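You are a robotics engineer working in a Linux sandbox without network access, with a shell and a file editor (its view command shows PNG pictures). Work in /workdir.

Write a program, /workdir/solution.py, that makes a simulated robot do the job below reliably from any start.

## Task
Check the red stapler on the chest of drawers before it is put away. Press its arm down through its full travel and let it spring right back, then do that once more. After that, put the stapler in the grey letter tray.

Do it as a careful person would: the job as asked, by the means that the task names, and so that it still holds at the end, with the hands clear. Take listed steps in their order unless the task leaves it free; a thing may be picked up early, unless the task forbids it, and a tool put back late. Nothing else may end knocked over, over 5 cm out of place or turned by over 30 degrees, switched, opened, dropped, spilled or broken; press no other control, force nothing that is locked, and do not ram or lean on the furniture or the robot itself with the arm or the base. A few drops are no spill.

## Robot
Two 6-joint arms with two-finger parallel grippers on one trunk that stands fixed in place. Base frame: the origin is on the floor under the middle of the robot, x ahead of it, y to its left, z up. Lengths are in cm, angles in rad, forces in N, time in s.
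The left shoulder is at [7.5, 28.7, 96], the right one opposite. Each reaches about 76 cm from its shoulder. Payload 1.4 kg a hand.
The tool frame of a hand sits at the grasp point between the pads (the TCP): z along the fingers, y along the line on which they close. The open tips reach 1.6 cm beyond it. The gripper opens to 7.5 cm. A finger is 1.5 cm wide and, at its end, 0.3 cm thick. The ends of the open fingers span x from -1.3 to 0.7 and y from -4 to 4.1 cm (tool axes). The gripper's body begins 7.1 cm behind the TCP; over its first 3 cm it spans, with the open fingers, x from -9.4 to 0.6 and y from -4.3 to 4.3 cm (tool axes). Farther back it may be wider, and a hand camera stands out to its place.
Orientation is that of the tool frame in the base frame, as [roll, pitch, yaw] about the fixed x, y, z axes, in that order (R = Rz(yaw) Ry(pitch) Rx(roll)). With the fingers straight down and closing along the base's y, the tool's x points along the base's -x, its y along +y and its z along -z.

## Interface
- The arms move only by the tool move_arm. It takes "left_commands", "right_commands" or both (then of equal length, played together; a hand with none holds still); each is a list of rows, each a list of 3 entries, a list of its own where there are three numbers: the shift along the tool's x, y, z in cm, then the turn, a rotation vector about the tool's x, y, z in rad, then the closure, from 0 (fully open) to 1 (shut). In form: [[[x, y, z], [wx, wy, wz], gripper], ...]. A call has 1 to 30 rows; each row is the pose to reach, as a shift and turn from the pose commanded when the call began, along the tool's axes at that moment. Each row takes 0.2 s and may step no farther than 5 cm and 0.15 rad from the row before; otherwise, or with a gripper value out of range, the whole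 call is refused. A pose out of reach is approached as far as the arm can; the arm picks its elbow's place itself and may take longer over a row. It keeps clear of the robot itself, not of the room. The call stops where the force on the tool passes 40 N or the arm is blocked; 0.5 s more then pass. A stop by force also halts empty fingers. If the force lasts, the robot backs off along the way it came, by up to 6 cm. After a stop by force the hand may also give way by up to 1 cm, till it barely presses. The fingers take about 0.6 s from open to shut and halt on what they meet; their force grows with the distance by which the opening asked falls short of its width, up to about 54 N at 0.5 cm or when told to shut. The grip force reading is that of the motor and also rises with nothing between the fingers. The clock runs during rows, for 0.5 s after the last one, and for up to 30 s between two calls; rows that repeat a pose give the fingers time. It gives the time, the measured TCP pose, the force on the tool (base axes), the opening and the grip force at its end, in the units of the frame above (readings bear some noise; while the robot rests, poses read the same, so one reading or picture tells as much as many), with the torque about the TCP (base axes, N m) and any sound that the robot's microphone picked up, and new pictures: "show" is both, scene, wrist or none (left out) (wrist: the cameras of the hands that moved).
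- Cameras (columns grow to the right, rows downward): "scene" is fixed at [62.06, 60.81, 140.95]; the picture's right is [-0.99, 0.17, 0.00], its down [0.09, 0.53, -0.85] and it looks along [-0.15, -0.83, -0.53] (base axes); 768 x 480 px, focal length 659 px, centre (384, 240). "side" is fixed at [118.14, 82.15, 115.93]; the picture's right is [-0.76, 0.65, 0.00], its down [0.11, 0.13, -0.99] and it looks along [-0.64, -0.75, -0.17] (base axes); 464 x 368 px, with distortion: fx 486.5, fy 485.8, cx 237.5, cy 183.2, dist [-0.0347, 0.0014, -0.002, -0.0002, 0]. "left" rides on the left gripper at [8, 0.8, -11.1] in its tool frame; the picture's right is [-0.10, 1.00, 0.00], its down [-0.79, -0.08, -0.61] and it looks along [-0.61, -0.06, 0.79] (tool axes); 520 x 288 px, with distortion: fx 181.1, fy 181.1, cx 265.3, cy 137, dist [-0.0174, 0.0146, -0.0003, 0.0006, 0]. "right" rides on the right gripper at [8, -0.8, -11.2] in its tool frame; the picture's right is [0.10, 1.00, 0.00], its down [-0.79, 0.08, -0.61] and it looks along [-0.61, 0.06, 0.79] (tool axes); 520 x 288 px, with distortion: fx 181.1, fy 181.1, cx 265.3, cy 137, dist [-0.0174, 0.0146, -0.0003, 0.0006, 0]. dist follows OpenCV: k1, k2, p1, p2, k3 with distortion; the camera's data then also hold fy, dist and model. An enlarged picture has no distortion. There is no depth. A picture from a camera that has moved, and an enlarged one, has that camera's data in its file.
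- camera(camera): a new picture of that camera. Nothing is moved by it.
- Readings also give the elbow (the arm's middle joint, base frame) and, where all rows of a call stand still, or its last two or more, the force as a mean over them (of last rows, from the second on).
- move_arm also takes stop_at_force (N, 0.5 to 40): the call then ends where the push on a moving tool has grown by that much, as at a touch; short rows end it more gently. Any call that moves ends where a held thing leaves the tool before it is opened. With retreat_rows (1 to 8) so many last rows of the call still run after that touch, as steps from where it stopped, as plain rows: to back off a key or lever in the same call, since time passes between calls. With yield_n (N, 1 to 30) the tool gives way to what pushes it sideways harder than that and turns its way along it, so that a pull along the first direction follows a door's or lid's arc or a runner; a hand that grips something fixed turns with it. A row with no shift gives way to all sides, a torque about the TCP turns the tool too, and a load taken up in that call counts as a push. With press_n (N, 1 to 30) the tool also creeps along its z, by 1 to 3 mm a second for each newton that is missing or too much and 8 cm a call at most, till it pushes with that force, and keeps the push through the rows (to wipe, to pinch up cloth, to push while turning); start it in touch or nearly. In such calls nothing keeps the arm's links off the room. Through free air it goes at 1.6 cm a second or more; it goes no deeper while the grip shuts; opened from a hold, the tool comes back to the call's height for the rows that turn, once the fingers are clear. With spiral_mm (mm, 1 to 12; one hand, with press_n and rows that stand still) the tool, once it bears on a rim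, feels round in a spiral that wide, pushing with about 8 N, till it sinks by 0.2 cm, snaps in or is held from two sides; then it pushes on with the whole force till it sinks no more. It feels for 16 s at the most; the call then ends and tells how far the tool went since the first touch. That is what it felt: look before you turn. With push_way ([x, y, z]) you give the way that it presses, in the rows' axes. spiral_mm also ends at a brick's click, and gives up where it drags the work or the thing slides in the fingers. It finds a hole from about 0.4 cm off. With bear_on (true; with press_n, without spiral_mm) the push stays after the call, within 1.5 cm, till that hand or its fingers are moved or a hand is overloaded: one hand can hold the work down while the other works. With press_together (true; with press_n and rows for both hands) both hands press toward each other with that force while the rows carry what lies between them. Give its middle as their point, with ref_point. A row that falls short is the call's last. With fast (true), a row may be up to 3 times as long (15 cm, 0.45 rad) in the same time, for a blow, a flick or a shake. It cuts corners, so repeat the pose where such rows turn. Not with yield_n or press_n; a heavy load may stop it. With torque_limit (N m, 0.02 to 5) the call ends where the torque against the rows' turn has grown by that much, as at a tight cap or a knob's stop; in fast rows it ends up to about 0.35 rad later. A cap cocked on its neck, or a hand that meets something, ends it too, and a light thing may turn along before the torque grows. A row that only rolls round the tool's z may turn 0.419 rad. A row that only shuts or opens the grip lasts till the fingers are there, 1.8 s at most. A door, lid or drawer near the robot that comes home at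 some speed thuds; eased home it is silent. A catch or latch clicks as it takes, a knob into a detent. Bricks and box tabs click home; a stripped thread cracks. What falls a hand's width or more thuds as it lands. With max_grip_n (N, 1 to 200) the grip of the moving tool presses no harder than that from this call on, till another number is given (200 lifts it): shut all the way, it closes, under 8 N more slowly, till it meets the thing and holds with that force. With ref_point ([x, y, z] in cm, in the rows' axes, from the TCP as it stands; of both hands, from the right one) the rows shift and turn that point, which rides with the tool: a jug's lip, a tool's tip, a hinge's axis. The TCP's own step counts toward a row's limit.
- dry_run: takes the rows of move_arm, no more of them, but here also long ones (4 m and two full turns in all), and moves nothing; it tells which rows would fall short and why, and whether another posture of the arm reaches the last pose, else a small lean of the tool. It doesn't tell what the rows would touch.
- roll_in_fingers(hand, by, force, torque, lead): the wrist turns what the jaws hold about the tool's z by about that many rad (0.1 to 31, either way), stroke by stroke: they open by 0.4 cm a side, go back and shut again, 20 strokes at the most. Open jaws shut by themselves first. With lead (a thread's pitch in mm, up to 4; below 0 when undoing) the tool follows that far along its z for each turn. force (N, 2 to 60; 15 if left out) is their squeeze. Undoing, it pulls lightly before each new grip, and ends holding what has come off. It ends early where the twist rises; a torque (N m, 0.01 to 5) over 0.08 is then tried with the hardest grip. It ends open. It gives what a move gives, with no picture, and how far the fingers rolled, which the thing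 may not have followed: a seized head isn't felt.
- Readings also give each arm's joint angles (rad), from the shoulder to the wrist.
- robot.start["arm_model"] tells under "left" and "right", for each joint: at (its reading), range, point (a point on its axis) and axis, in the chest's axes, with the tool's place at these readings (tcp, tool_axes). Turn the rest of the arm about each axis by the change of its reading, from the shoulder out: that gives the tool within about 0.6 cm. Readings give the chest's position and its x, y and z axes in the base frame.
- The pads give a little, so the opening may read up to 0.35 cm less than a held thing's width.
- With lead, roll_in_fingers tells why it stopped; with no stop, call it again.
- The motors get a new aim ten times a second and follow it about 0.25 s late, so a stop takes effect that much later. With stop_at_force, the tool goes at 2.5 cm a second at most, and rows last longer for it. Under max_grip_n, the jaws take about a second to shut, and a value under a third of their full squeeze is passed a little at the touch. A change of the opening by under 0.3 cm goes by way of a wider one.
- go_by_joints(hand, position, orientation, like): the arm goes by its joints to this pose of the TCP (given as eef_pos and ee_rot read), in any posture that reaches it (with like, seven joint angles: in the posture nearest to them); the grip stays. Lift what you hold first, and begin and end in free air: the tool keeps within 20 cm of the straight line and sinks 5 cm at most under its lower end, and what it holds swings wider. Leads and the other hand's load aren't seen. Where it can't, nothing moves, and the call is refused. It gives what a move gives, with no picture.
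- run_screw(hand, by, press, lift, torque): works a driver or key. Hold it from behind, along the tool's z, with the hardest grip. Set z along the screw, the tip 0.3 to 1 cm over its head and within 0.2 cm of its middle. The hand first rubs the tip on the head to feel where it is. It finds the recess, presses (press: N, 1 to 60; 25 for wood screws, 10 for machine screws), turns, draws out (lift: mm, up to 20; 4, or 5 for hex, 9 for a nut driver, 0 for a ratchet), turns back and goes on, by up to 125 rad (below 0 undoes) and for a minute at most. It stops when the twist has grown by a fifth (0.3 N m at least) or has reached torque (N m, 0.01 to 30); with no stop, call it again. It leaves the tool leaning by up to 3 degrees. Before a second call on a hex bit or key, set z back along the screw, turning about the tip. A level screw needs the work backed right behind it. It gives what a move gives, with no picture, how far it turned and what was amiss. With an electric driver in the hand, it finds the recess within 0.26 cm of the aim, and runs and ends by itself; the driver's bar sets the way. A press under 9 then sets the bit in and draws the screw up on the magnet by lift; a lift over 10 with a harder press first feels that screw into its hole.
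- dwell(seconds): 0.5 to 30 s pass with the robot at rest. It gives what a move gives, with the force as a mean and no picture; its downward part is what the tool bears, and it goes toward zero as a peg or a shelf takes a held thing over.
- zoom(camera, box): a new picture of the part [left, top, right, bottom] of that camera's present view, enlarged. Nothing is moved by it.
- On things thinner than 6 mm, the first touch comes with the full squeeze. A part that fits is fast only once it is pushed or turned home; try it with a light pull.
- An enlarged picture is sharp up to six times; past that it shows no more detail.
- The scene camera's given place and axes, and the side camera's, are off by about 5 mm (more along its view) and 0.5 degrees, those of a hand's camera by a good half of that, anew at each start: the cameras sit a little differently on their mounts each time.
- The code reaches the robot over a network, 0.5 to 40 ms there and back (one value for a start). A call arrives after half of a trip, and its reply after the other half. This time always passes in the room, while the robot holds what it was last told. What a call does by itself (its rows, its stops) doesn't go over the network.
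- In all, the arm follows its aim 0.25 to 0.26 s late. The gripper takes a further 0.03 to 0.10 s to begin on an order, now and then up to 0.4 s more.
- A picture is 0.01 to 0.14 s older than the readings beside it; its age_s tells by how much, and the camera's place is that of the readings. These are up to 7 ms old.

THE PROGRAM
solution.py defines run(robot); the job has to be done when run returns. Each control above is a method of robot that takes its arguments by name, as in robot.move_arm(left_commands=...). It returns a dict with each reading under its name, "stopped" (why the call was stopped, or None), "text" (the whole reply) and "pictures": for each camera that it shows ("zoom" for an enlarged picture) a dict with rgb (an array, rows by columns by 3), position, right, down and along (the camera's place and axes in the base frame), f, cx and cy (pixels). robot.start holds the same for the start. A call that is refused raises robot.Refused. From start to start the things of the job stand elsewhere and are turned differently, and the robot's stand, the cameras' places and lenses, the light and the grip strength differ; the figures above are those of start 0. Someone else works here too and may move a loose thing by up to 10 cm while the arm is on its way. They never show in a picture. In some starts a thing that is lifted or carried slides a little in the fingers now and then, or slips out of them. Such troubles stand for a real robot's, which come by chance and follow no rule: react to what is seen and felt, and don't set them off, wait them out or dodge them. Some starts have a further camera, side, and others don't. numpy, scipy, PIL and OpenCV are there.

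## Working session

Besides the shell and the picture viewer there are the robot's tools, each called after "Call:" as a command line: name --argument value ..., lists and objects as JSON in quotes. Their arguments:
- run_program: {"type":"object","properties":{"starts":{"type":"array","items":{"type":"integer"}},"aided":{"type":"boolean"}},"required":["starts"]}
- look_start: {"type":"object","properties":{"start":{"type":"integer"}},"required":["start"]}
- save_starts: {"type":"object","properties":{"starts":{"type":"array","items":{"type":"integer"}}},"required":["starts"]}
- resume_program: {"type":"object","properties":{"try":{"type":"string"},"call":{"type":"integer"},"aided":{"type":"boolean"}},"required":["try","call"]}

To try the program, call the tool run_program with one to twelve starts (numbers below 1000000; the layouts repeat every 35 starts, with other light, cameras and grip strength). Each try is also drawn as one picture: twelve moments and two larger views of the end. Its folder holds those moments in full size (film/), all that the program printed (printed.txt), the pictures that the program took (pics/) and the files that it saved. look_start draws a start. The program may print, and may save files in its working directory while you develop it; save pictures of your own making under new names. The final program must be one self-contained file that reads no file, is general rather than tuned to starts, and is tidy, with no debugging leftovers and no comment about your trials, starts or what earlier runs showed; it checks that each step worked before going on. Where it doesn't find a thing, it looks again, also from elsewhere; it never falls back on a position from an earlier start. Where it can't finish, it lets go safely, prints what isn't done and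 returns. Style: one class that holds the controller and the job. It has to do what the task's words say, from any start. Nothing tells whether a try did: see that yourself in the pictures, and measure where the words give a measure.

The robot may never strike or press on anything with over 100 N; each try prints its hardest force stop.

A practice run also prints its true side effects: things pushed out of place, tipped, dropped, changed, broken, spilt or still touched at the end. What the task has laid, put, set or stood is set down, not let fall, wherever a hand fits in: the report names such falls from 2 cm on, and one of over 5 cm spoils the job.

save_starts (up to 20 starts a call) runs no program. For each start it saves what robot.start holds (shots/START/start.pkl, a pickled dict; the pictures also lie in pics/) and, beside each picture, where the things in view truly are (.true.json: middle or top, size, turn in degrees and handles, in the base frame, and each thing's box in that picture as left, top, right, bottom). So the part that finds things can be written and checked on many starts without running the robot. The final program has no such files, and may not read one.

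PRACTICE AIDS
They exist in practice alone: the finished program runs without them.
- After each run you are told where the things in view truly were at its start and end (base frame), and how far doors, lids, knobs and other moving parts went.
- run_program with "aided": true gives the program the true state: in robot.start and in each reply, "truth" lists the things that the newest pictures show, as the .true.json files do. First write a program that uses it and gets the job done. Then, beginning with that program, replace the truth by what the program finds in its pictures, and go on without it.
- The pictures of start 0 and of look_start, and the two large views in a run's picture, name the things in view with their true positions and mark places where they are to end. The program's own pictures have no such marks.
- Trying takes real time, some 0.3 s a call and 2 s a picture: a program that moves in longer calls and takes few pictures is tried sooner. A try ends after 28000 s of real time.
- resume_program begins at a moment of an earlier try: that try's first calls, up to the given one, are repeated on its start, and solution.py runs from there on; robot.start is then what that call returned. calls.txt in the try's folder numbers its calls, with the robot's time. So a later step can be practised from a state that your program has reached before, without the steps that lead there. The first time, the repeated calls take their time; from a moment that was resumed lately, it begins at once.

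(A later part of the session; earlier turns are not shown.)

```bash
cd /workdir/dev; cat p2_see.py
```

```text
# ---------------------------------------------------------------- pictures

def red_patches(rgb, redness):
    """What is plainly red, grown out to the next sharp edge so that a pale sheen is taken in."""
    plain = (redness > RED).astype(np.uint8)
    beyond = (redness < DULL) | (cv2.dilate(plain, np.ones((21, 21), np.uint8)) == 0)
    labels = np.where(beyond, 1, 2 * cv2.erode(plain, np.ones((3, 3), np.uint8))).astype(np.int32)
    cv2.watershed(rgb.astype(np.uint8), labels)
    return np.pad(labels[1:-1, 1:-1] != 1, 1).astype(np.uint8)


def make_view(picture):
    """A picture freed of distortion, with its camera and maps of what is red and what is not red at all."""
    view = {key: np.asarray(picture[key], float) for key in ("position", "right", "down", "along")}
    f, cx, cy = (float(picture[key]) for key in ("f", "cx", "cy"))
    rgb = np.ascontiguousarray(picture["rgb"], np.float32)
    if picture.get("dist") is not None:
        lens = np.array([[f, 0, cx], [0, picture.get("fy", f), cy], [0, 0, 1]])
        ideal = np.array([[f, 0, cx], [0, f, cy], [0, 0, 1]])
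        maps = cv2.initUndistortRectifyMap(lens, np.asarray(picture["dist"], float), None, ideal,
                                           rgb.shape[1::-1], cv2.CV_32FC1)
        rgb = cv2.remap(rgb, *maps, cv2.INTER_LINEAR, borderMode=cv2.BORDER_REPLICATE)
    rgb = cv2.GaussianBlur(rgb, (0, 0), 0.8)
    redness = (rgb[..., 0] - rgb[..., 1:].max(-1)) / (rgb[..., 0] + 12)
    return dict(view, f=f, cx=cx, cy=cy, rgb=rgb, red=red_patches(rgb, redness), dull=redness < DULL)


def alike(before, now):
    """Whether two views show the same, brightness apart."""
    change = np.log(now["rgb"].mean(-1) + 20) - np.log(before["rgb"].mean(-1) + 20)
    return np.mean(np.abs(change - np.median(change)) > 0.15) < 0.004


def project(view, points):
    offset = points - view["position"]
    depth = np.maximum(offset @ view["along"], 0.5)
    return np.stack([view["cx"] + view["f"] * (offset @ view["right"]) / depth,
                     view["cy"] + view["f"] * (offset @ view["down"]) / depth], -1)


def on_level(view, pixels, height):
    """Where the rays through the pixels meet a level plane."""
    rays = view["along"] + (pixels - [view["cx"], view["cy"]]) / view["f"] @ [view["right"], view["down"]]
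    return view["position"] + rays * (height - view["position"][2]) / np.minimum(rays[:, 2:], -1e-3)


def sample(image, pixels, outside, *layer):
    col, row = np.moveaxis(np.rint(pixels).astype(int), -1, 0)
    rows, cols = image.shape[:2]
    inside = (col >= 0) & (col < cols) & (row >= 0) & (row < rows)
    return np.where(inside, image[(row.clip(0, rows - 1), col.clip(0, cols - 1), *layer)], outside)


# ---------------------------------------------------------------- seeing the tray

def tray_edges():
    """Points on the tray's rim, foot, lip and slots, and the direction of the edge at each."""
    side, end = TRAY_HALF
    lines = [((-TRAY_MOUTH, -end, TRAY_LIP), (TRAY_MOUTH, -end, TRAY_LIP), 8)]
    lines += [((-side, end, z), (side, end, z), 10) for z in (0.2, TRAY_WALL)]
    for s in (-1, 1):
        lines += [((s * side, -end, z), (s * side, end, z), 14) for z in (0.2, TRAY_WALL)]
        lines += [((s * side, y, 2), (s * side, y, 5), 1) for y in np.linspace(-13, 13, 8)]
        lines += [((s * TRAY_MOUTH, -end, TRAY_WALL), (s * side, -end, TRAY_WALL), 1),
                  ((s * TRAY_MOUTH, -end, TRAY_LIP), (s * TRAY_MOUTH, -end, TRAY_WALL), 2)]
    points, ways = [], []
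    for first, last, count in lines:
        span = np.subtract(last, first)
        points += [first + span * (i + 0.5) / count for i in range(count)]
        ways += [span / np.linalg.norm(span)] * count
    return np.array(points), np.array(ways)


TRAY_POINTS, TRAY_WAYS = tray_edges()
TRAY_INSIDE = grid([-10, 0, 10], [-15.5, -5, 5, 15.5], [TRAY_FLOOR])


def stood_at(points, spots):
    """The points of a thing that stands on the chest, for each of the spots (x, y, yaw)."""
    c, s = np.cos(spots[:, 2:]), np.sin(spots[:, 2:])
    x, y, z = points.T
    return np.stack([spots[:, :1] + c * x - s * y, spots[:, 1:2] + s * x + c * y, TOP + z + 0 * c], -1)


def edge_distances(view):
    """Each pixel's distance from the nearest edge, for twelve directions of edge."""
    level = cv2.GaussianBlur(np.log(view["rgb"] + 20), (0, 0), 0.6)
    gx, gy = (cv2.Sobel(level, cv2.CV_32F, *order) for order in ((1, 0), (0, 1)))
    strongest = np.hypot(gx, gy).argmax(-1)[..., None]
    gx, gy = (1000 * np.take_along_axis(g, strongest, -1)[..., 0] for g in (gx, gy))
    grain = max(float(np.median(np.hypot(gx, gy))), 8.0)
    edges = cv2.Canny(gx.astype(np.int16), gy.astype(np.int16), 2.2 * grain, 4 * grain, L2gradient=True) > 0
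    way = np.arctan2(gx, -gy)
    layers = [~(edges & (np.abs(np.sin(way - k * np.pi / 12)) < 0.3)) for k in range(12)]
    return np.stack([cv2.distanceTransform(layer.astype(np.uint8), cv2.DIST_L2, 3) for layer in layers], -1)


def tray_match(view, distances, spots, slack):
    """From 0 to 1: how well a tray at each spot explains the picture's edges and grey."""
    pixels = project(view, stood_at(TRAY_POINTS, spots))
    ways = project(view, stood_at(TRAY_POINTS + TRAY_WAYS, spots)) - pixels
    gaps = sample(distances, pixels, 99, np.rint(yaw_of(ways) * 12 / np.pi).astype(int) % 12)
    per_cm = view["f"] / np.linalg.norm(stood_at(np.zeros((1, 3)), spots) - view["position"], axis=-1)
    on_edges = np.exp(-0.5 * (gaps / (slack * per_cm + 0.5)) ** 2).mean(1)
    grey = sample(view["dull"], project(view, stood_at(TRAY_INSIDE, spots)), False).mean(1)
    return on_edges * (0.5 + 0.5 * grey)


def refine_tray(view, distances, spot, steps):
    around = grid(*[np.arange(-2, 3)] * 3) * [1, 1, 0.04]
    for step in steps:
        spots = spot + step * around
        matches = tray_match(view, distances, spots, max(0.7 * step, 0.25))
        spot = spots[matches.argmax()]
    return matches.max(), spot


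def find_tray(view, known=None):
    """The match and spot of the tray. A known spot stands unless another fits clearly better."""
    distances = edge_distances(view)
    places = grid(np.arange(26, 86, 2), np.arange(-44, 45, 2), [0])
    if known is not None:
        places = places[np.linalg.norm(places[:, :2] - known[:2], axis=1) < 15]
    rough = []
    for yaw in np.arange(0, 2 * np.pi, np.pi / 24):
        spots = places + [0, 0, yaw]
        matches = tray_match(view, distances, spots, 1.0)
        rough += [(matches[i], spots[i]) for i in np.argsort(-matches)[:2]]
    rough.sort(key=lambda found: -found[0])
    match, spot = max((refine_tray(view, distances, spot + [0, 0, flip], (1.0, 0.5, 0.25))
                       for _, spot in rough[:12] for flip in (0, np.pi)), key=lambda found: found[0])
    if known is not None:
        still = refine_tray(view, distances, known, (0.15,))[0]
        if still > match - 0.1:
            return still, known
    return match, spot


def tray_unchanged(spot, before, now):
    """Whether a later view still shows a fair share of the tray's sharpest marks just where they were."""
    greys = [np.log(view["rgb"].mean(-1) + 20) for view in (before, now)]
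    outline = cv2.convexHull(project(before, stood_at(TRAY_POINTS, spot[None]))[0].astype(np.int32))
    region = cv2.fillConvexPoly(np.zeros(greys[0].shape, np.uint8), outline, 1)
    marks = cv2.goodFeaturesToTrack(greys[0], 60, 0.01, 5, mask=region)[:, 0].tolist()
    patches = [[cv2.getRectSubPix(grey, (9, 9), mark) for grey in greys] for mark in marks]
    return np.mean([cv2.matchTemplate(*pair, cv2.TM_CCOEFF_NORMED)[0, 0] > 0.88 for pair in patches]) > 0.2


# ---------------------------------------------------------------- seeing the stapler

def arm_surface():
    x, half, low, high = ARM_SECTIONS.T[..., None]
    angle = np.linspace(0, 2 * np.pi, 20, endpoint=False)
    power = np.where(np.sin(angle) > 0, 0.4, 0.81)
    y, z = (np.sign(part) * np.abs(part) ** power for part in (np.cos(angle), np.sin(angle)))
    return np.stack([x + 0 * y, half * y, (high + low) / 2 + (high - low) / 2 * z], -1)


ARM_SURFACE = arm_surface()
MAGAZINE = np.vstack([grid([-3.3], [-1.15, 1.15], [1.6, 2.85]), grid([7.3], [-1.15, 1.15], [2.7, 3.9])])
BASE_POINTS = np.vstack([grid(np.linspace(-6.5, 6.5, 14), [-1.6, 0, 1.6], [0.6]),
                         grid([-6, -5], [-1, 1], [1.3, 2.0])])

# How far a fit may stray from its guess: x, y, z, turns about x, y, z, the arm's travel, apparent size.
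FROM_AFAR = np.diag([4.0, 4.0, 0.05, 0.01, 0.01, 0.5, 0.0, 0.012])
IN_FINGERS = np.diag([0.8, 0.8, 0.8, 0.08, 0.08, 0.08, 0.0, 0.0])
ONLY_TRAVEL = np.diag([0.1, 0.1, 0.02, 0.004, 0.004, 0.01, 0.15, 0.0])


def middle_of(stapler):
    return stapler["place"] + stapler["axes"] @ ARM_MIDDLE


def stapler_at(middle, axes):
    return dict(place=middle - axes @ ARM_MIDDLE, axes=axes, travel=0.0, size=1.0)


def relative(stapler, place, axes):
    return stapler_at(axes.T @ (middle_of(stapler) - place), axes.T @ stapler["axes"])


def carried(held, place, axes):
    return stapler_at(place + axes @ middle_of(held), axes @ held["axes"])


def across(stapler):
    return np.cross(UP, stapler["axes"][:, 0])


def on_its_side(stapler):
    return abs(stapler["axes"][2, 1]) > 0.7


def hold_of(held, lying):
    """For a held stapler that is to lie as it did: the tool's lean, the TCP's height over the ground,
    and how far ahead of the TCP the stapler's middle is."""
    up, fingers, tcp = lying["axes"][2], held["axes"][2], -held["place"] @ held["axes"]
    return np.array([np.arctan2(abs(fingers[0]), -fingers @ up), tcp @ up + STAPLER_HALF[1] * abs(up[1]),
                     -tcp[0] * np.sign(fingers[0])])


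def red_outlines(view):
    outlines = cv2.findContours(view["red"], cv2.RETR_EXTERNAL, cv2.CHAIN_APPROX_NONE)[0]
    limit = np.array(view["red"].shape[::-1]) - 2
    free = [o[((o > 1) & (o < limit)).all(-1)] for o in outlines if cv2.contourArea(o) > 60]
    return [outline.astype(float) for outline in free if len(outline) > 30]


def arm_pieces(view, stapler):
    """Three convex polygons that make up the red arm's silhouette; seen from below, a fourth that hides it."""
    def polygon(points):
        points = (points.reshape(-1, 3) - HINGE) @ swing.T + HINGE
        points = ARM_MIDDLE + (points - ARM_MIDDLE) * stapler["size"]
        pixels = project(view, points @ stapler["axes"].T + stapler["place"])
        return pixels[cv2.convexHull(pixels.astype(np.float32), returnPoints=False)[:, 0]]

    swing = turn([0, stapler["travel"], 0])
    x, y, z = (view["position"] - middle_of(stapler)) @ stapler["axes"]
    hiding = [MAGAZINE] if z - 0.14 * x < 0.3 * abs(y) else []
    return [polygon(part) for part in (ARM_SURFACE[:4], ARM_SURFACE[3:6], ARM_SURFACE[5:], *hiding)]


def silhouette(view, pieces):
    shape = np.zeros_like(view["red"])
    for piece, red in zip(pieces, (1, 1, 1, 0)):
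        cv2.fillConvexPoly(shape, np.rint(piece.clip(-9999, 9999)).astype(np.int32), red)
    return shape


def red_share(view, stapler):
    """How much of the place where the stapler's arm should be is red."""
    shape = silhouette(view, arm_pieces(view, stapler))
    return (view["red"] & shape).sum() / max(shape.sum(), 1)


def outside_pieces(pieces, pixels):
    gaps = []
    for corners in pieces:
        sides = np.roll(corners, -1, 0) - corners
        normals = sides[:, ::-1] * [1, -1] / (np.linalg.norm(sides, axis=1, keepdims=True) + 1e-9)
        gaps.append((pixels @ normals.T - (corners * normals).sum(1)).max(1))
    return np.max([np.min(gaps[:3], 0), *np.negative(gaps[3:])], 0) + 0.5


def fit_stapler(view, outline, guess, doubt):
    """Move a guessed stapler until its red arm fits the outline, and rate the result."""
    pixels = outline[np.linspace(0, len(outline) - 1, 100).astype(int)]
    noise = 0.4 + 0.04 * view["f"] / np.linalg.norm(middle_of(guess) - view["position"])

    def changed(change):
        change = doubt @ change
        return dict(stapler_at(middle_of(guess) + change[:3], turn(change[3:6]) @ guess["axes"]),
                    travel=guess["travel"] + change[6], size=guess["size"] + change[7])

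    def misfit(change, width):
        gaps = outside_pieces(arm_pieces(view, changed(change)), pixels) / (noise * width)
        return np.r_[0.5 * np.sign(gaps) * np.sqrt(np.log1p(gaps ** 2)), change]

    change = np.zeros(doubt.shape[1])
    for width in (12, 3, 1):
        solved = least_squares(misfit, change, args=(width,), max_nfev=15, ftol=1e-3)
        change = solved.x
    stapler = changed(change)
    pieces = arm_pieces(view, stapler)
    shape = silhouette(view, pieces)
    red = (view["red"] & shape) > 0
    base = project(view, BASE_POINTS @ stapler["axes"].T + stapler["place"])
    base = base[sample(shape, base, 1) == 0]
    shade = view["rgb"][..., 0]
    dark = np.mean(sample(shade, base, 255) < 0.3 * np.median(shade[red])) if red.any() and len(base) else 0.0
    area = sum(cv2.contourArea(piece.astype(np.float32)) for piece in pieces[:3])
    return dict(stapler, change=change, cost=solved.cost, dark_base=dark, filled=red_share(view, stapler),
                in_view=silhouette(view, pieces[:3]).sum() / (1 + area),
                on_edge=np.mean(np.abs(outside_pieces(pieces, pixels)) < 2 * noise))


def refit_stapler(view, known, doubt):
    """Fit a known stapler to all the red around it; None if too much of it is hidden."""
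    pieces = arm_pieces(view, known)
    near = [outline for outline in red_outlines(view) if outside_pieces(pieces, outline).min() < 5]
    fit = fit_stapler(view, np.vstack(near), known, doubt) if near else None
    return fit if fit and fit["filled"] > 0.6 and fit["on_edge"] > 0.55 else None


def badness(fit):
    return fit["cost"] + 30 * (1 - fit["dark_base"]) + 30 * (1 - fit["filled"])


def find_stapler(view):
    """The stapler, upright or on its side, that best fits a red patch on the chest, or None."""
    fits = []
    for outline in red_outlines(view):
        for roll in (0, np.pi / 2, -np.pi / 2):
            flat = on_level(view, outline, TOP + (STAPLER_HALF[1] if roll else ARM_MIDDLE[2]))
            middle = flat.mean(0)
            if not (28 < middle[0] < 100 and abs(middle[1]) < 50):
                continue
            yaw = yaw_of(np.linalg.svd(flat - middle, full_matrices=False)[2][0])
            for flip in (0, np.pi):
                guess = stapler_at(middle, turn(UP * (yaw + flip)) @ turn([roll, 0, 0]))
                fits.append(fit_stapler(view, outline, guess, FROM_AFAR))
    fits = [fit for fit in fits if fit["filled"] > 0.72 and fit["in_view"] > 0.45 and fit["on_edge"] > 0.5]
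    return min(fits, key=badness, default=None)
```

```bash
cd /workdir/dev; cat p3_plan.py; cat wrap.py tr.sh; ls /workdir/runs/042_start302
```

```text
# ---------------------------------------------------------------- reach and clearance

def pose_in(reading, hand):
    return (np.array(reading[f"{hand}_eef_pos"], float),
            Rotation.from_euler("xyz", reading[f"{hand}_ee_rot"]).as_matrix())


def joint_lines(model, angles):
    """Each joint's axis at these angles, with a point on it measured from the TCP."""
    rotation, shift, lines = np.eye(3), np.zeros(3), []
    for point, axis, change in zip(np.array(model["point"]), np.array(model["axis"]), np.subtract(angles, model["at"])):
        lines.append((shift + rotation @ point, rotation @ axis))
        step = turn(change * axis)
        shift, rotation = shift + rotation @ (point - step @ point), rotation @ step
    return [(point - shift - rotation @ model["tcp"], axis) for point, axis in lines]


def error_modes(joints, point):
    """How a point, given from the TCP, shifts and turns with each of the errors in HAND_DOUBT."""
    by_joints = np.array([np.r_[np.cross(axis, point - on_axis), axis] for on_axis, axis in joints]).T
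    return np.c_[by_joints, np.eye(6, 3)] * HAND_DOUBT


def bearing_down(joints, place, axes, force):
    """The command with which the soft arm, standing at this pose, pushes its fingertip straight down."""
    tip, shift = axes @ FINGERTIP, np.zeros(3)
    for (point, axis), stiffness in zip(joints[::-1], JOINT_STIFFNESS[::-1]):
        give = turn(axis * force * (axis @ np.cross(UP, tip - point)) / stiffness)
        shift, axes = point + give @ (shift - point), give @ axes
    return place + shift, axes


def arm_dimensions(start, hand):
    model = start["arm_model"][hand]
    joints = np.array(model["point"], float)
    roll = np.array(model["axis"][6])
    knuckle = joints[6] + roll * ((joints[5] - joints[6]) @ roll)
    foot = np.r_[joints[0, :2], joints[1, 2]]
    return dict(shoulder=foot + start["chest position"],
                offset=np.linalg.norm(joints[1] - foot),
                upper=np.linalg.norm(joints[3] - joints[1]),
                fore=np.linalg.norm(joints[4] - joints[3]),
                wrist=np.linalg.norm(knuckle - joints[4]),
                knuckle=np.array(model["tool_axes"]) @ (knuckle - model["tcp"]),
                shift=np.zeros(3), skew=np.eye(3))


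def as_read(arm, place, axes):
    """What the motors read when the hand truly stands at this pose."""
    return place + arm["shift"], arm["skew"] @ axes


def as_true(arm, place, axes):
    return place - arm["shift"], arm["skew"].T @ axes


def spare_reach(arm, place, axes):
    """Roughly how many cm a tool pose keeps from a stretched elbow, and from each of the wrist's stops."""
    place, axes = as_read(arm, place, axes)
    knuckle = place + axes @ arm["knuckle"] - arm["shoulder"]
    outward = level_way(yaw_of(knuckle))
    fingers = axes[..., 2]
    slope = np.arctan2((fingers * outward).sum(-1), -fingers[..., 2])
    out = (knuckle * outward).sum(-1) - arm["offset"] - arm["wrist"] * np.sin(slope)
    up = knuckle[..., 2] + arm["wrist"] * np.cos(slope)
    span = np.hypot(out, up)
    bend = (span ** 2 + arm["fore"] ** 2 - arm["upper"] ** 2) / (2 * span * arm["fore"])
    pitch = np.arctan2(out, -up) - np.arccos(bend.clip(-1, 1)) - slope
    back = -outward * np.cos(slope)[..., None] - UP * np.sin(slope)[..., None]
    roll = np.arccos((axes[..., 0] * back).sum(-1).clip(-1, 1))
    stretch = arm["upper"] + arm["fore"] - 0.8 - span
    return np.array([stretch, 15 * (1.7 - pitch), 15 * (pitch + 1.2), 15 * (1.95 - roll)])


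def within_reach(arm, place, axes):
    """The place, drawn toward the shoulder as far as it takes to reach it; with more to spare high up."""
    spare = np.interp(place[2] - TOP, [11, 17], [0, 2.5])
    inward = -level_way(yaw_of(place + axes @ arm["knuckle"] - arm["shoulder"]))
    places = place + np.arange(0, 25, 0.05)[:, None] * inward
    return places[np.argmax(spare_reach(arm, places, axes)[0] >= spare)]


def hand_balls(opening):
    """Balls (x, y, z, radius) in the tool frame that cover the fingers, the camera and its stalk."""
    balls = [(8.7, 0.9, -12.0, 1.7), (6.5, 0.7, -11.9, 0.8), (4.5, 0.5, -11.8, 0.8),
             (2.0, 0.3, -11.7, 0.8), (0.0, 0.0, -7.3, 1.0), (0.0, -4.0, -7.3, 1.0), (0.0, 4.0, -7.3, 1.0)]
    for z, back, thickness in ((1.4, -1.0, 0.3), (-0.5, -2.0, 0.5), (-2.0, -2.8, 0.85), (-3.3, -3.8, 1.35),
                               (-4.5, -5.0, 1.85), (-5.7, -7.0, 2.3), (-6.8, -8.5, 2.35)):
        balls += [(x, side * (opening / 2 + thickness - 0.15), z, 0.15) for side in (-1, 1) for x in (0.8, back)]
    return np.array(balls)


def hand_points(place, axes, balls):
    return place[..., None, :] + balls[:, :3] @ np.swapaxes(axes, -1, -2)


def height_over_tray(axes):
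    """The TCP's height at which the lowest part of the hand is level with the tray's rim."""
    balls = hand_balls(FULL_OPENING)
    return TOP + TRAY_WALL - np.min(balls[:, :3] @ axes[2] - balls[:, 3])


def room_around(place, axes, opening, tray):
    """Room between the hand and the tray's walls or the chest: for the camera, the fingers and their tips.
    Only the camera may reach down beyond a wall."""
    balls = hand_balls(opening)
    points = hand_points(place, axes, balls)
    over = points[..., 2] - TOP - TRAY_WALL
    own_side = np.sign(outside_box(seen_from(tray, place), TRAY_HALF))
    beside = own_side[..., None] * outside_box(seen_from(tray, points), TRAY_HALF)
    wall = np.hypot(beside, np.maximum(over, 0))
    sizes = balls[:, 3] + 0.3
    camera = np.minimum((wall - sizes)[..., :4].min(-1), points[..., 0, 2] - TOP - balls[0, 3])
    fingers = (np.where(beside > 0, wall, np.maximum(beside, over)) - sizes)[..., 4:].min(-1)
    return camera, fingers, (beside - sizes)[..., balls[:, 2] > 0].min(-1)


def lacking(value, wanted):
    return np.maximum(wanted - value, 0) ** 2


def reach_cost(arm, place, axes, rise):
    spare = np.minimum(spare_reach(arm, place, axes), spare_reach(arm, place + rise * UP, axes)).min(0)
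    return 0.4 * lacking(spare, 2.0) + 30 * lacking(spare, 0.3)


def arm_top(along):
    return np.interp(along, ARM_SECTIONS[:, 0], ARM_SECTIONS[:, 3])


def lookout_pose(arm, place):
    """Tool pose from which the hand's camera sees the whole of a stapler at this place."""
    heading = yaw_of(place - arm["shoulder"])
    return place * LEVEL - 6.0 * level_way(heading) + (TOP + 14.5) * UP, tool_axes(heading, 0.5)


def press_pose(stapler, style, travel=0.0):
    """Tool pose at which the shut fingers touch the top of the stapler's arm at this travel."""
    along, heading, lean, roll = np.moveaxis(style, -1, 0)
    axes = tool_axes(yaw_of(stapler["axes"][:, 0]) + heading, lean) @ turn(roll[..., None] * UP)
    touch = (np.stack([along, 0 * along, arm_top(along) + 0.4], -1) - HINGE) @ turn([0, travel, 0]).T + HINGE
    return touch @ stapler["axes"].T + stapler["place"] - axes @ FINGERTIP, axes


def plan_press(arm, stapler, tray, margin):
    """Choose where on the arm to press, and the tool's heading from the nose, lean and roll."""
    styles = grid([2.2, 3.0, 3.8, 4.6], np.radians(np.arange(0, 360, 10)),
                  np.radians(np.arange(24, 80, 3)), np.radians([0, -25, 25, -50, 50]))
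    place, axes = press_pose(stapler, styles)
    camera, fingers, _ = room_around(place - 2.0 * UP, axes, 0.0, tray)
    along, heading, lean, roll = styles.T
    cost = (reach_cost(arm, place, axes, 3.0) + lacking(camera, 3.0) + 20 * lacking(camera, 1.2)
            + lacking(fingers, margin) + 0.5 * (4.6 - along) ** 2
            + 4 * np.sin(heading) ** 2 + lean ** 2 + 2 * roll ** 2)
    return styles[cost.argmin()], cost.min()


def grip_pose(stapler, style):
    """Tool pose with the fingers on both sides of the stapler."""
    along, heading, lean, height, aside, tilt = np.moveaxis(style, -1, 0)
    nose = stapler["axes"][:, 0]
    place = np.stack([along, 0 * along, height], -1) @ stapler["axes"].T + stapler["place"]
    return (place + aside[..., None] * across(stapler),
            turn(-tilt[..., None] * nose) @ tool_axes(yaw_of(nose) + heading, lean))


def plan_set_down(arm, tray, lean, height, aheads, margin):
    """For each distance of the stapler's middle ahead of the TCP: the cost and the tool pose
    of the best spot in the tray."""
    spots = grid(np.arange(-8, 8.1, 1.0), np.arange(-12, 12.1, 1.5), np.radians(np.arange(-72, 73, 8)))
    place = np.c_[spots[:, :2] @ turn(UP * tray[2])[:2, :2].T + tray[:2],
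                  np.full(len(spots), TOP + TRAY_FLOOR + height)]
    heading = yaw_of(place - arm["shoulder"]) + spots[:, 2]
    axes = tool_axes(heading, lean)
    camera, fingers, _ = room_around(place, axes, 6.0, tray)
    cost = (reach_cost(arm, place, axes, 5.0) + 0.6 * lacking(camera, margin + 1.7) + 20 * lacking(camera, 1.2)
            + 0.6 * lacking(fingers, margin + 0.7) + 0.003 * (spots[:, :2] ** 2).sum(1) + 0.3 * spots[:, 2] ** 2)
    plans = []
    for ahead in aheads:
        corners = grid([-1, 1], [-1, 1], [0]) * np.r_[STAPLER_HALF, 0] + [ahead, 0, 0]
        corners = hand_points(place, turn(heading[:, None] * UP), corners)
        room = -outside_box(seen_from(tray, corners), TRAY_HALF).max(1) - 0.3
        total = cost + 0.6 * lacking(room, margin + 2.2) + 20 * lacking(room, 1.8)
        best = total.argmin()
        plans.append((total[best], place[best], axes[best]))
    return plans


def plan_grip(arm, stapler, tray, margin):
    """Choose the grip that suits both pick and place: its place along the arm, heading, lean and height,
    and how far it keeps aside and tilts away from the tray's wall."""
    flanks = middle_of(stapler) + np.outer([-1, 1], across(stapler))
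    away = 2 * np.abs(outside_box(seen_from(tray, flanks), TRAY_HALF)).argmax() - 1
    alongs = np.linspace(-4.5, 4.5, 7)
    along, end, skew, raised, aside, tilt = grid(
        alongs, [0, np.pi], np.radians(np.arange(-24, 25, 6)), [0, 0.5, 1.0],
        away * np.array([0, 0.4, 0.8, 1.2]), away * np.radians([0, 10, 20])).T
    if on_its_side(stapler):
        height, half_width, over_ground = arm_top(along) / 2, arm_top(along) / 2, STAPLER_HALF[1]
    else:
        height, half_width, over_ground = 3.3 + 0.08 * along + raised * (0.8 + 0.05 * along), STAPLER_HALF[1], 3.4
    play = (FULL_OPENING / 2 * np.cos(skew) * np.cos(tilt) - half_width
            - 2.2 * np.abs(skew) - 1.2 * np.abs(tilt) - np.abs(aside))
    awkward = (0.7 * lacking(play, 1.7) + 20 * lacking(play, 0.6)
               + 12 * skew ** 2 + 10 * tilt ** 2 + 0.12 * along ** 2 + 0.5 * raised)
    plans = []
    for lean in np.radians(np.arange(21, 67, 3)):
        set_down = [plan[0] for plan in plan_set_down(arm, tray, lean, over_ground, alongs, margin)]
        styles = np.c_[along, end + skew, np.full(len(end), lean), height, aside, tilt]
        place, axes = grip_pose(stapler, styles)
        camera, fingers, tips = room_around(place, axes, FULL_OPENING, tray)
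        cost = (reach_cost(arm, place, axes, 5.0) + lacking(camera, 2.8) + 20 * lacking(camera, 1.0)
                + 1.5 * lacking(fingers, margin) + 15 * lacking(fingers, margin / 2) + 12 * lacking(tips, 0.9)
                + awkward + 0.5 * lean ** 2 + np.interp(-along * np.cos(end), alongs, set_down))
        plans.append((styles[cost.argmin()], cost.min()))
    return min(plans, key=lambda plan: plan[1])


# ======== practice logging wrapper
import pickle as _pk, traceback as _tb, inspect as _insp
np.set_printoptions(precision=2, suppress=True, linewidth=200)
_run = run
_lines = []
def _note(*a): _lines.append(' '.join(str(x) for x in a))
_print = print
def print(*a): _note('##', *a)
class _Spy:
    def __init__(s, r): s._r = r; s.start = r.start; s.Refused = r.Refused; s.log = [('start', {}, r.start)]
    def __getattr__(s, name):
        def call(**kw):
            rep = getattr(s._r, name)(**kw)
            fr = _insp.currentframe().f_back; who = []; job = None
            while fr:
                if isinstance(fr.f_locals.get('self'), StaplerJob): who.append(fr.f_code.co_name); job = fr.f_locals['self']
                fr = fr.f_back
            who = [w for w in who if w not in ('play', 'move', 'run', 'view', 'g', '_fit', 'rise', 'fit_from_hand', 'hand_view', 'put_away', 'press_twice')][:2]
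            s.log.append((name, dict(kw, who=who, bias=job.arm['shift'].copy(), skew=job.arm['skew'].copy(), errors=job.hand_errors.copy(), stapler=job.stapler, tray=job.tray), rep)); n = len(s.log) - 1
            tr = ''
            if rep.get('truth'):
                T = rep['truth']; T = {t['name']: t for t in (T['things'] if isinstance(T, dict) else T)}
                if 'stapler' in T: tr = f"T{T['stapler']['centre']} y{T['stapler']['yaw']} t{T['stapler']['tilt']} z{T['stapler']['foot_top_z'][0]} a{T.get('stapler arm', {}).get('now')}"
            if name == 'dwell': pass
            elif 'left_eef_pos' in rep:
                poses = _insp.currentframe().f_back.f_locals.get('steps'); p = np.array(rep['left_eef_pos'])
                p = p - job.arm['shift']; e = p - poses[-1][0] if poses and 'left_commands' in kw else ''
                extra = [l for l in rep['text'].split('\n') if not l.startswith(('left_', 'right_', 'chest', 'time', 'left joints allow', 'right joints allow'))]
                _note(n, rep['time'], '<'.join(who), p, 'e', e, f'E{poses[-1][2]:.1f}' if poses else '', 'Fz', rep['left_wrist_force'][2], 'w', rep['left_grip_width'], tr, *(['!!', rep['stopped'], extra] if extra or rep['stopped'] else []))
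            else: _note(n, name, kw.get('camera'), '<'.join(who), tr)
            return rep
        return call
_fh = StaplerJob.fit_from_hand
def _fit(self, guess, *a):
    f = _fh(self, guess, *a); guess = guess[0]
    _note('   hand', f and f"{middle_of(f)} d{middle_of(f) - middle_of(guess)} {np.degrees(turn_of(guess['axes'].T @ f['axes'])).round(1)} c{f['cost']:.0f} e{f['on_edge']:.2f} f{f['filled']:.2f} v{f['in_view']:.2f}")
    return f
StaplerJob.fit_from_hand = _fit
_fs = find_stapler
def find_stapler(*a):
    f = _fs(*a)
    _note('   far', f and f"{f['place']} {Rotation.from_matrix(f['axes']).as_euler('xyz', degrees=True).round()} b{badness(f):.0f} c{f['cost']:.0f} e{f['on_edge']:.2f} f{f['filled']:.2f} v{f['in_view']:.2f}")
    return f
_ev = []
def _spy(name, show):
    f = getattr(StaplerJob, name)
    def g(self, *a, **k):
        r = f(self, *a, **k); t = show(self, r, *a)
        if name not in ('locate_tray', 'locate_stapler', 'sink_to', 'tray_stayed') or not r: _note('   >', name, r, t)
        if r is not None and np.ndim(r) == 0 and not r: _ev.append(f"{name}@{len(self.robot.log) - 1}")
        return r
    setattr(StaplerJob, name, g)
_spy('choose', lambda s, r, *a: '')
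_spy('stroke', lambda s, r, *a: _ev.append('P') or '')
_spy('tray_stayed', lambda s, r: s.tray)
_spy('look_closely', lambda s, r: f"{s.arm['shift']} {np.degrees(turn_of(s.arm['skew'])).round(1)}")
_spy('stapler_stayed', lambda s, r: '')
def _h(s, r):
    e = r and f"h{s.hold[1]:.1f}/{np.degrees(s.hold[0]):.0f}"
    if e and e not in _ev: _ev.append(e)
    return r and s.hold
_spy('still_held', _h)
_spy('sink_to', lambda s, r, *a: '')
_spy('locate_tray', lambda s, r, *a: '')
_spy('locate_stapler', lambda s, r, *a: '')
_spy('rest_on', lambda s, r, *a: '')
_spy('grip', lambda s, r, *a: '')
_spy('lies_in_tray', lambda s, r: seen_from(s.tray, s.stapler['place']))
_al = alike
def alike(a, b):
    r = _al(a, b)
    if not r: _note('   unsteady'); _ev.append('~')
    return r
_rs = red_share
def red_share(*a):
    r = _rs(*a)
    if _insp.currentframe().f_back.f_code.co_name != 'fit_stapler': _note('   red_share', round(r, 2)); _ev.append(f'r{r:.2f}')
    return r
_ft = find_tray
def find_tray(*a):
    f = _ft(*a); _note('   tray', round(f[0], 2), f[1]); return f
def run(robot):
    spy = _Spy(robot)
    try: _run(spy)
    except Exception: print('CRASH', _tb.format_exc())
    finally:
        _pk.dump(spy.log, open('log.pkl', 'wb')); open('trace.txt', 'w').write('\n'.join(_lines) + '\n')
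        _print([l for l in _lines if l.startswith('##')][-1][:300].replace(': the stapler was pressed twice and lies in the letter tray.', ''), *_ev, *[f'STOP@{n}' for n, l in enumerate(spy.log) if l[2].get('stopped') or 'out of reach' in l[2].get('text', '')])
#!/bin/bash
# tr.sh run first last
awk -v a=$2 -v b=$3 '{ if ($1 ~ /^[0-9]+$/ && substr($0,1,1)!=" ") n=$1; if (n>=a && n<=b) print }' /workdir/runs/$1/trace.txt | grep -vE "^[0-9]+ (zoom|camera)" | sed "s/!! None \['stops so far: [0-9]*'\]//; s/the commanded pose is now.*//" | cut -c1-${4:-230}
calls.txt
film
film.png
log.pkl
pics
printed.txt
solution.py
trace.txt
```

View /workdir/runs/042_start302/film.png

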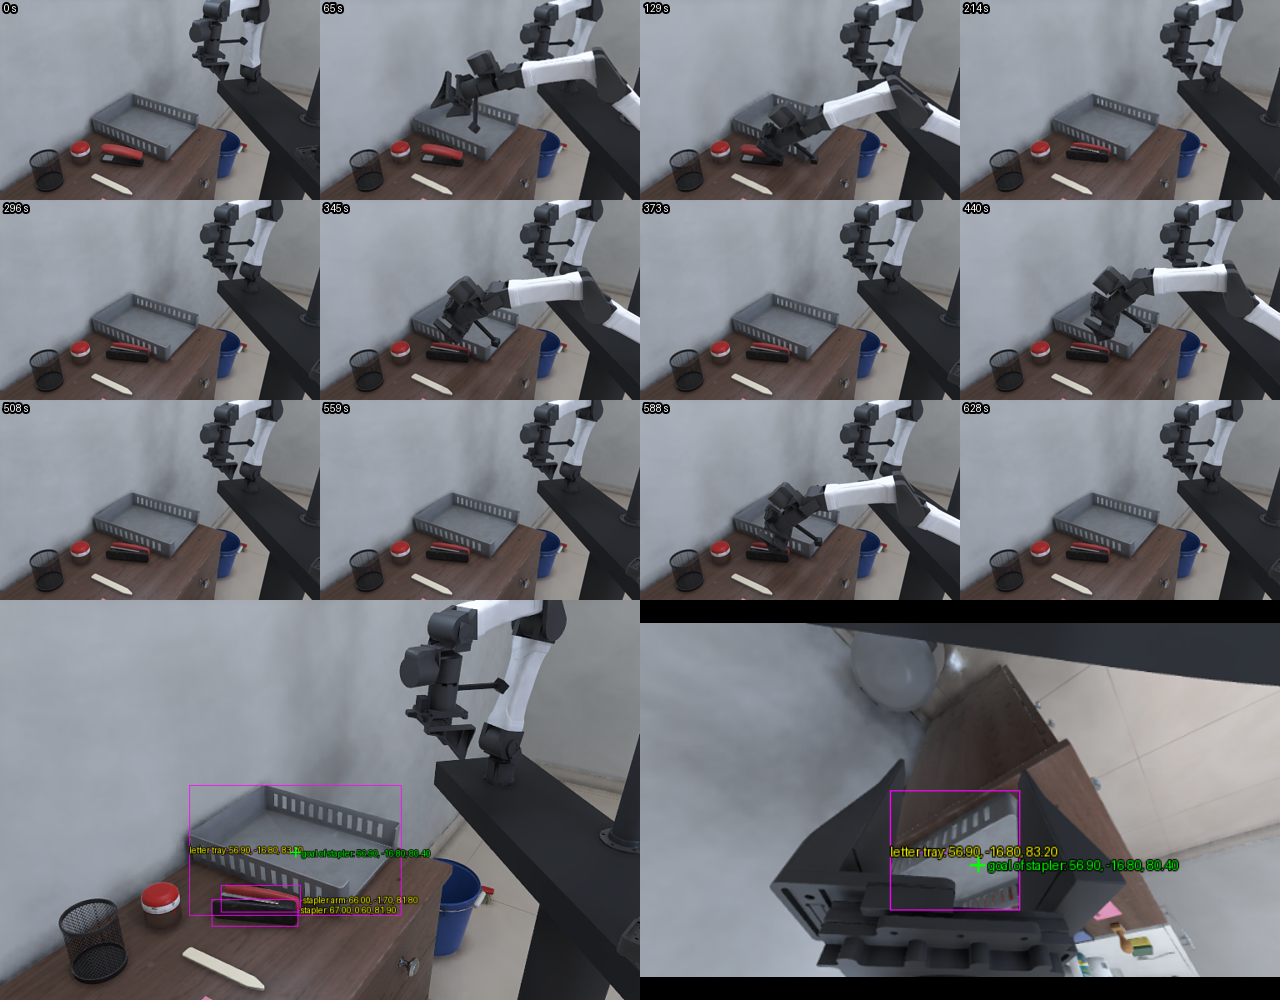

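```bash
cd /workdir/dev; cat /workdir/runs/042_start302/printed.txt; ./tr.sh 042_start302 90 260 200
```

```text
## Stopped, because the stapler could not be carried into the tray. Not done: 0 of the two presses, and setting the stapler down in the letter tray. look_closely@21 P P r0.60 h4.0/57 still_held@117 r0.86 h3.9/49 still_held@171 look_closely@201 look_closely@214 look_closely@227 look_closely@240 stapler_stayed@252 sink_to@274 grip@274 sink_to@308 grip@308 sink_to@340 grip@340 sink_to@373 grip@373 sink_to@408 grip@408 sink_to@444 grip@444 STOP@113 STOP@167
90 119.3 line_up<hover [66.24  3.43 88.63] e [0.27 0.26 0.45] E0.0 Fz 0.6 w 7.52 T[69.2, 1.8, 81.6] y158.0 t0 z80.0 a-0.0
   hand [68.76  1.88 84.22] d[0.01 0.   0.02] [ 0.  -0.2 -0.1] c4 e0.98 f0.96 v0.78
   > look_closely True [-0.5  -0.04  0.21] [-1.9  1.5  0.2]
96 123.5 sink_to<grip [66.15  3.33 86.43] e [0.18 0.17 1.05] E0.0 Fz 2.2 w 7.52 T[69.2, 1.8, 81.6] y158.0 t0 z80.0 a-0.0
97 125.4 sink_to<grip [66.27  3.24 83.7 ] e [0.3  0.08 1.12] E0.0 Fz 1.4 w 7.52 T[69.2, 1.8, 81.6] y158.0 t0 z80.0 a-0.0
   red_share 0.6
102 129.3 set_opening<grip [66.41  3.11 83.64] e [ 0.44 -0.05  1.06] E0.0 Fz 1.1 w 3.52 T[69.3, 1.7, 81.7] y159.0 t3 z80.0 a1.0
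   hand [69.3   1.69 82.77] d[ 0.33 -0.7  -1.33] [ 8.8 12.3  4.4] c21 e0.73 f0.93 v0.56
   > grip True 
107 133.8 comes_free [65.84  3.24 84.39] e [-0.13  0.08 -1.27] E-2.3 Fz -4.5 w 3.52 T[68.6, 1.9, 82.1] y159.0 t5 z79.9 a-0.0
   hand [67.97  1.92 82.87] d[-0.68  0.07 -0.5 ] [ 5.   6.8 -2.1] c12 e0.86 f0.95 v0.54
   > still_held True [0.99 4.01 2.26]
113 138.5 lift_clear<carry [65.07  3.59 95.82] e [ 1.79 -0.51  0.63] E-2.3 Fz -2.2 w 0.0 T[68.1, 2.5, 81.6] y157.0 t0 z80.0 a-0.0 !! stopped in row 10 (left hand): the held thing left the tool; 
   hand None
   > still_held False False
118 142.6 set_opening<let_go [65.16  3.54 95.87] e [ 0.09 -0.05  0.05] E0.0 Fz 1.8 w 6.0 T[68.1, 2.5, 81.6] y157.0 t0 z80.0 a-0.0
119 143.7 let_go [64.02  3.97 94.05] e [ 0.05 -0.   -1.78] E0.0 Fz 0.1 w 6.0 T[68.1, 2.5, 81.6] y157.0 t0 z80.0 a-0.0
120 145.3 travel<survey [62.5   4.43 97.97] e [ 0.34 -0.16 -1.03] E0.0 Fz 1.2 w 6.0 T[68.1, 2.5, 81.6] y157.0 t0 z80.0 a-0.0
121 146.0 regain_command<travel [62.37  4.51 98.14] e   Fz -0.8 w 6.0 T[68.1, 2.5, 81.6] y157.0 t0 z80.0 a-0.0
122 152.4 travel<survey [ 29.25  46.89 101.87] e [ 0.03 -0.2   0.02] E0.0 Fz 0.1 w 6.0 T[68.1, 2.5, 81.6] y157.0 t0 z80.0 a-0.0
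   far [67.63  2.51 80.  ] [ -0.   0. -24.] b14 c7 e0.93 f0.97 v0.98
   far [67.6  2.6 80. ] [ -0.   0. -23.] b10 c3 e1.00 f0.98 v0.95
   far [68.33  2.38 80.  ] [ -0.   0. -25.] b24 c12 e0.76 f0.94 v1.15
   far [68.28  2.64 80.  ] [ -1.   0. -23.] b13 c6 e0.96 f0.97 v1.02
128 161.7 travel<take_bearings [52.43  9.59 99.31] e [0.04 0.23 0.31] E0.0 Fz -3.1 w 7.52 T[68.1, 2.5, 81.6] y157.0 t0 z80.0 a-0.0
129 164.7 travel<take_bearings [55.38  8.11 94.85] e [-0.21  0.16  0.35] E0.0 Fz -3.6 w 7.52 T[68.1, 2.5, 81.6] y157.0 t0 z80.0 a-0.0
   > stapler_stayed True 
   hand [67.05  2.99 84.67] d[-0.56  0.39  0.47] [-0.2  0.3  0.9] c4 e0.99 f0.95 v0.83
   > look_closely True [-1.07  0.11  0.63] [-1.9  1.5  1.9]
   > choose [-1.5   0.    0.84  3.54  0.4   0.35] 
135 169.8 travel<approach [52.62  9.37 98.56] e [ 0.25 -0.05 -0.44] E0.0 Fz 2.1 w 7.52 T[68.1, 2.5, 81.6] y157.0 t0 z80.0 a-0.0
136 172.5 travel<approach [61.51  5.18 99.61] e [-0.24  0.05  0.61] E0.0 Fz 1.0 w 7.52 T[68.1, 2.5, 81.6] y157.0 t0 z80.0 a-0.0
137 175.2 travel<approach [66.41  3.4  92.07] e [ 0.02 -0.17  0.64] E0.0 Fz 1.8 w 7.52 T[68.1, 2.5, 81.6] y157.0 t0 z80.0 a-0.0
   hand [68.29  2.79 83.81] d[ 0.68  0.19 -0.39] [ 0.5 -0.3  0. ] c4 e1.00 f0.95 v0.46
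   > look_closely True [-0.37  0.25  0.38] [-1.8  1.7  0.9]
143 179.5 line_up<hover [66.31  3.3  89.39] e [-0.09 -0.27  1.04] E0.0 Fz 1.8 w 7.52 T[68.1, 2.5, 81.6] y157.0 t0 z80.0 a-0.0
144 180.6 line_up<hover [66.44  3.63 89.28] e [-0.04 -0.21  0.94] E0.0 Fz 1.0 w 7.52 T[68.1, 2.5, 81.6] y157.0 t0 z80.0 a-0.0
   hand [67.68  2.62 84.03] d[ 0.07  0.02 -0.17] [ 0.2 -0.2 -0. ] c4 e1.00 f0.96 v0.70
   > look_closely True [-0.3   0.25  0.21] [-1.7  1.4  0.9]
150 184.8 sink_to<grip [66.48  3.68 86.55] e [ 0.05 -0.16  0.83] E0.0 Fz 1.6 w 7.52 T[68.1, 2.5, 81.6] y157.0 t0 z80.0 a-0.0
151 186.9 sink_to<grip [66.55  3.68 83.8 ] e [ 0.12 -0.16  0.88] E0.0 Fz 1.4 w 7.52 T[68.1, 2.5, 81.6] y157.0 t0 z80.0 a-0.0
   red_share 0.86
156 190.7 set_opening<grip [66.74  3.37 83.92] e [ 0.32 -0.47  1.  ] E0.0 Fz -0.3 w 3.56 T[68.3, 2.5, 81.7] y158.0 t2 z80.0 a0.1
   hand [67.83  2.63 83.85] d[ 0.02 -0.42 -0.32] [12.1  3.4 -0.6] c13 e0.81 f0.95 v0.65
   > grip True 
161 195.3 comes_free [66.11  3.7  84.83] e [-0.31 -0.14 -1.08] E-2.3 Fz -4.5 w 3.56 T[67.6, 2.9, 82.3] y158.0 t4 z80.2 a-0.0
   hand [67.1   2.69 84.72] d[-0.09 -0.28  0.02] [ 4.7 -0.  -1.9] c8 e0.86 f0.95 v0.65
   > still_held True [0.86 3.92 1.1 ]
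167 200.0 lift_clear<carry [65.14  4.04 95.48] e [ 1.42 -0.69  0.73] E-2.3 Fz -2.5 w 0.0 T[66.9, 0.6, 81.9] y160.0 t91 z79.9 a-0.0 !! stopped in row 10 (left hand): the held thing left the tool; 
   hand None
   > still_held False False
172 204.0 set_opening<let_go [65.17  4.04 95.55] e [0.03 0.   0.07] E0.0 Fz 0.4 w 6.0 T[66.9, 0.6, 81.9] y160.0 t91 z79.9 a-0.0
173 205.2 let_go [64.2   4.42 93.72] e [ 0.07  0.03 -1.77] E0.0 Fz 0.1 w 6.0 T[66.9, 0.6, 81.9] y160.0 t91 z79.9 a-0.0
174 206.7 travel<survey [62.52  5.04 97.96] e [ 0.48 -0.05 -1.04] E0.0 Fz 2.6 w 6.0 T[66.9, 0.6, 81.9] y160.0 t91 z79.9 a-0.0
175 207.4 regain_command<travel [62.31  4.96 98.34] e   Fz -0.9 w 6.0 T[66.9, 0.6, 81.9] y160.0 t91 z79.9 a-0.0
176 213.8 travel<survey [ 29.21  46.91 101.84] e [-0.01 -0.19 -0.01] E0.0 Fz -2.4 w 6.0 T[66.9, 0.6, 81.9] y160.0 t91 z79.9 a-0.0
   far [67.96  1.73 81.9 ] [-90.  -0. 144.] b32 c18 e0.58 f0.79 v0.95
   far [67.14  2.42 81.88] [ 90.   0. -20.] b38 c22 e0.55 f0.73 v0.96
   far None
181 222.7 travel<take_bearings [52.18  9.44 99.35] e [-0.06  0.29  0.35] E0.0 Fz 0.2 w 7.52 T[66.9, 0.6, 81.9] y160.0 t91 z79.9 a-0.0
182 225.7 travel<take_bearings [55.41  7.77 94.85] e [-0.07  0.08  0.35] E0.0 Fz -2.0 w 7.52 T[66.9, 0.6, 81.9] y160.0 t91 z79.9 a-0.0
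   > stapler_stayed True 
   hand [65.1  -2.2  81.83] d[-0.58 -0.68 -0.07] [-0.8 -0.7 -0.2] c15 e0.71 f0.71 v0.75
   > look_closely True [-0.69 -0.21  0.01] [-2.3  1.4  1. ]
   > choose [-1.5   0.    0.73  2.55  1.2   0.35] 
188 230.7 travel<approach [52.76  9.55 98.42] e [ 0.31 -0.04 -0.58] E0.0 Fz 1.8 w 7.52 T[66.9, 0.6, 81.9] y160.0 t91 z79.9 a-0.0
189 233.3 travel<approach [58.37  4.24 99.52] e [-0.22 -0.01  0.52] E0.0 Fz -0.7 w 7.52 T[66.9, 0.6, 81.9] y160.0 t91 z79.9 a-0.0
190 236.0 travel<approach [63.64  2.18 92.06] e [ 0.01 -0.13  0.59] E0.0 Fz -0.2 w 7.52 T[66.9, 0.6, 81.9] y160.0 t91 z79.9 a-0.0
   hand [65.86 -1.48 81.94] d[0.18 0.03 0.04] [0.  0.2 0.1] c9 e0.81 f0.89 v0.45
   > look_closely True [-0.57 -0.11  0.19] [-2.3  1.7  0.4]
196 240.7 line_up<hover [64.67  1.81 87.04] e [-0.22 -0.01  0.34] E0.0 Fz 0.0 w 7.52 T[66.9, 0.6, 81.9] y160.0 t91 z79.9 a-0.0
197 241.8 line_up<hover [64.86  1.81 87.19] e [-0.07 -0.1   0.5 ] E0.0 Fz 0.4 w 7.52 T[66.9, 0.6, 81.9] y160.0 t91 z79.9 a-0.0
   hand None
   > look_closely False [-0.57 -0.11  0.2 ] [-2.3  1.7  0.4]
202 247.2 travel<survey [58.45  4.4  97.95] e [ 0.15 -0.05 -1.05] E0.0 Fz -0.8 w 7.52 T[66.9, 0.6, 81.9] y160.0 t91 z79.9 a-0.0
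203 253.3 travel<survey [ 29.28  46.82 101.78] e [ 0.05 -0.28 -0.07] E0.0 Fz -4.2 w 7.52 T[66.9, 0.6, 81.9] y160.0 t91 z79.9 a-0.0
   far [67.95  1.73 81.9 ] [-90.  -0. 145.] b32 c18 e0.59 f0.78 v0.96
   far [67.14  2.42 81.88] [ 90.   0. -20.] b38 c22 e0.55 f0.73 v0.96
   far None
208 262.4 travel<take_bearings [52.39  9.19 99.38] e [-0.03  0.12  0.38] E0.0 Fz 1.8 w 7.52 T[66.9, 0.6, 81.9] y160.0 t91 z79.9 a-0.0
209 265.2 travel<take_bearings [55.38  7.73 94.91] e [-0.14  0.06  0.41] E0.0 Fz -1.6 w 7.52 T[66.9, 0.6, 81.9] y160.0 t91 z79.9 a-0.0
   > stapler_stayed True 
   hand None
   > look_closely False [-0.54 -0.19  0.04] [-2.3  1.2  1.2]
215 269.2 travel<survey [52.35  9.15 98.41] e [ 0.25 -0.06 -0.59] E0.0 Fz 1.8 w 7.52 T[66.9, 0.6, 81.9] y160.0 t91 z79.9 a-0.0
216 274.8 travel<survey [ 29.31  46.87 101.81] e [ 0.08 -0.23 -0.04] E0.0 Fz -1.5 w 7.52 T[66.9, 0.6, 81.9] y160.0 t91 z79.9 a-0.0
   far [68.08  1.64 81.9 ] [-90.  -0. 144.] b32 c18 e0.57 f0.80 v0.95
   far [67.15  2.43 81.88] [ 90.   0. -20.] b38 c22 e0.58 f0.73 v0.96
   far None
221 284.1 travel<take_bearings [52.37  9.33 99.57] e [-0.06  0.26  0.57] E0.0 Fz -0.4 w 7.52 T[66.9, 0.6, 81.9] y160.0 t91 z79.9 a-0.0
222 286.9 travel<take_bearings [55.34  7.76 94.9 ] e [-0.19  0.09  0.4 ] E0.0 Fz -4.4 w 7.52 T[66.9, 0.6, 81.9] y160.0 t91 z79.9 a-0.0
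   > stapler_stayed True 
   hand None
   > look_closely False [-0.55 -0.19  0.04] [-2.3  1.2  1.2]
228 290.9 travel<survey [52.29  9.18 98.56] e [ 0.17 -0.03 -0.44] E0.0 Fz 1.2 w 7.52 T[66.9, 0.6, 81.9] y160.0 t91 z79.9 a-0.0
229 296.5 travel<survey [ 29.25  46.89 101.78] e [ 0.03 -0.21 -0.07] E0.0 Fz -1.6 w 7.52 T[66.9, 0.6, 81.9] y160.0 t91 z79.9 a-0.0
   far [67.96  1.73 81.9 ] [-90.  -0. 144.] b32 c18 e0.59 f0.79 v0.95
   far [67.13  2.42 81.88] [ 90.   0. -21.] b37 c22 e0.55 f0.73 v0.96
   far None
234 305.7 travel<take_bearings [52.3   9.33 99.47] e [-0.11  0.26  0.47] E0.0 Fz 0.2 w 7.52 T[66.9, 0.6, 81.9] y160.0 t91 z79.9 a-0.0
235 308.4 travel<take_bearings [55.29  7.78 94.87] e [-0.21  0.11  0.37] E0.0 Fz -1.3 w 7.52 T[66.9, 0.6, 81.9] y160.0 t91 z79.9 a-0.0
   > stapler_stayed True 
   hand None
   > look_closely False [-0.54 -0.19  0.04] [-2.3  1.2  1.2]
241 312.5 travel<survey [52.33  9.19 98.46] e [ 0.24 -0.02 -0.54] E0.0 Fz 1.7 w 7.52 T[66.9, 0.6, 81.9] y160.0 t91 z79.9 a-0.0
242 318.1 travel<survey [ 29.26  46.96 101.82] e [ 0.03 -0.14 -0.03] E0.0 Fz -1.8 w 7.52 T[66.9, 0.6, 81.9] y160.0 t91 z79.9 a-0.0
   far [67.95  1.74 81.9 ] [-90.  -0. 145.] b32 c18 e0.58 f0.78 v0.96
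   far [67.14  2.42 81.88] [ 90.   0. -20.] b38 c22 e0.55 f0.73 v0.96
   far None
247 327.2 travel<take_bearings [52.45  9.46 99.45] e [0.02 0.39 0.45] E0.0 Fz 0.0 w 7.52 T[66.9, 0.6, 81.9] y160.0 t91 z79.9 a-0.0
248 329.9 travel<take_bearings [55.46  7.82 95.  ] e [-0.06  0.15  0.5 ] E0.0 Fz -2.3 w 7.52 T[66.9, 0.6, 81.9] y160.0 t91 z79.9 a-0.0
   far [68.14  1.69 81.89] [-90.  -0. 143.] b51 c13 e0.72 f0.74 v0.75
   > stapler_stayed False 
   hand [65.84 -1.85 81.6 ] d[ 0.2  -0.17 -0.3 ] [ 0.2 -0.  -0.2] c13 e0.72 f0.75 v0.75
   > look_closely True [-0.28 -0.34 -0.23] [-2.4  1.5  1.2]
   > choose [ 1.5   3.14  0.89  2.76 -1.2  -0.35] 
257 337.8 travel<approach [52.25  9.24 98.21] e [ 0.23 -0.03 -0.79] E0.0 Fz 0.8 w 7.52 T[66.9, 0.6, 81.9] y160.0 t91 z79.9 a-0.0
258 340.5 travel<approach [59.96  3.31 99.34] e [-0.18 -0.03  0.34] E0.0 Fz -1.2 w 7.52 T[66.9, 0.6, 81.9] y160.0 t91 z79.9 a-0.0
259 343.1 travel<approach [64.64  1.71 91.87] e [-0.04 -0.07  0.47] E0.0 Fz -0.3 w 7.52 T[66.9, 0.6, 81.9] y160.0 t91 z79.9 a-0.0
```

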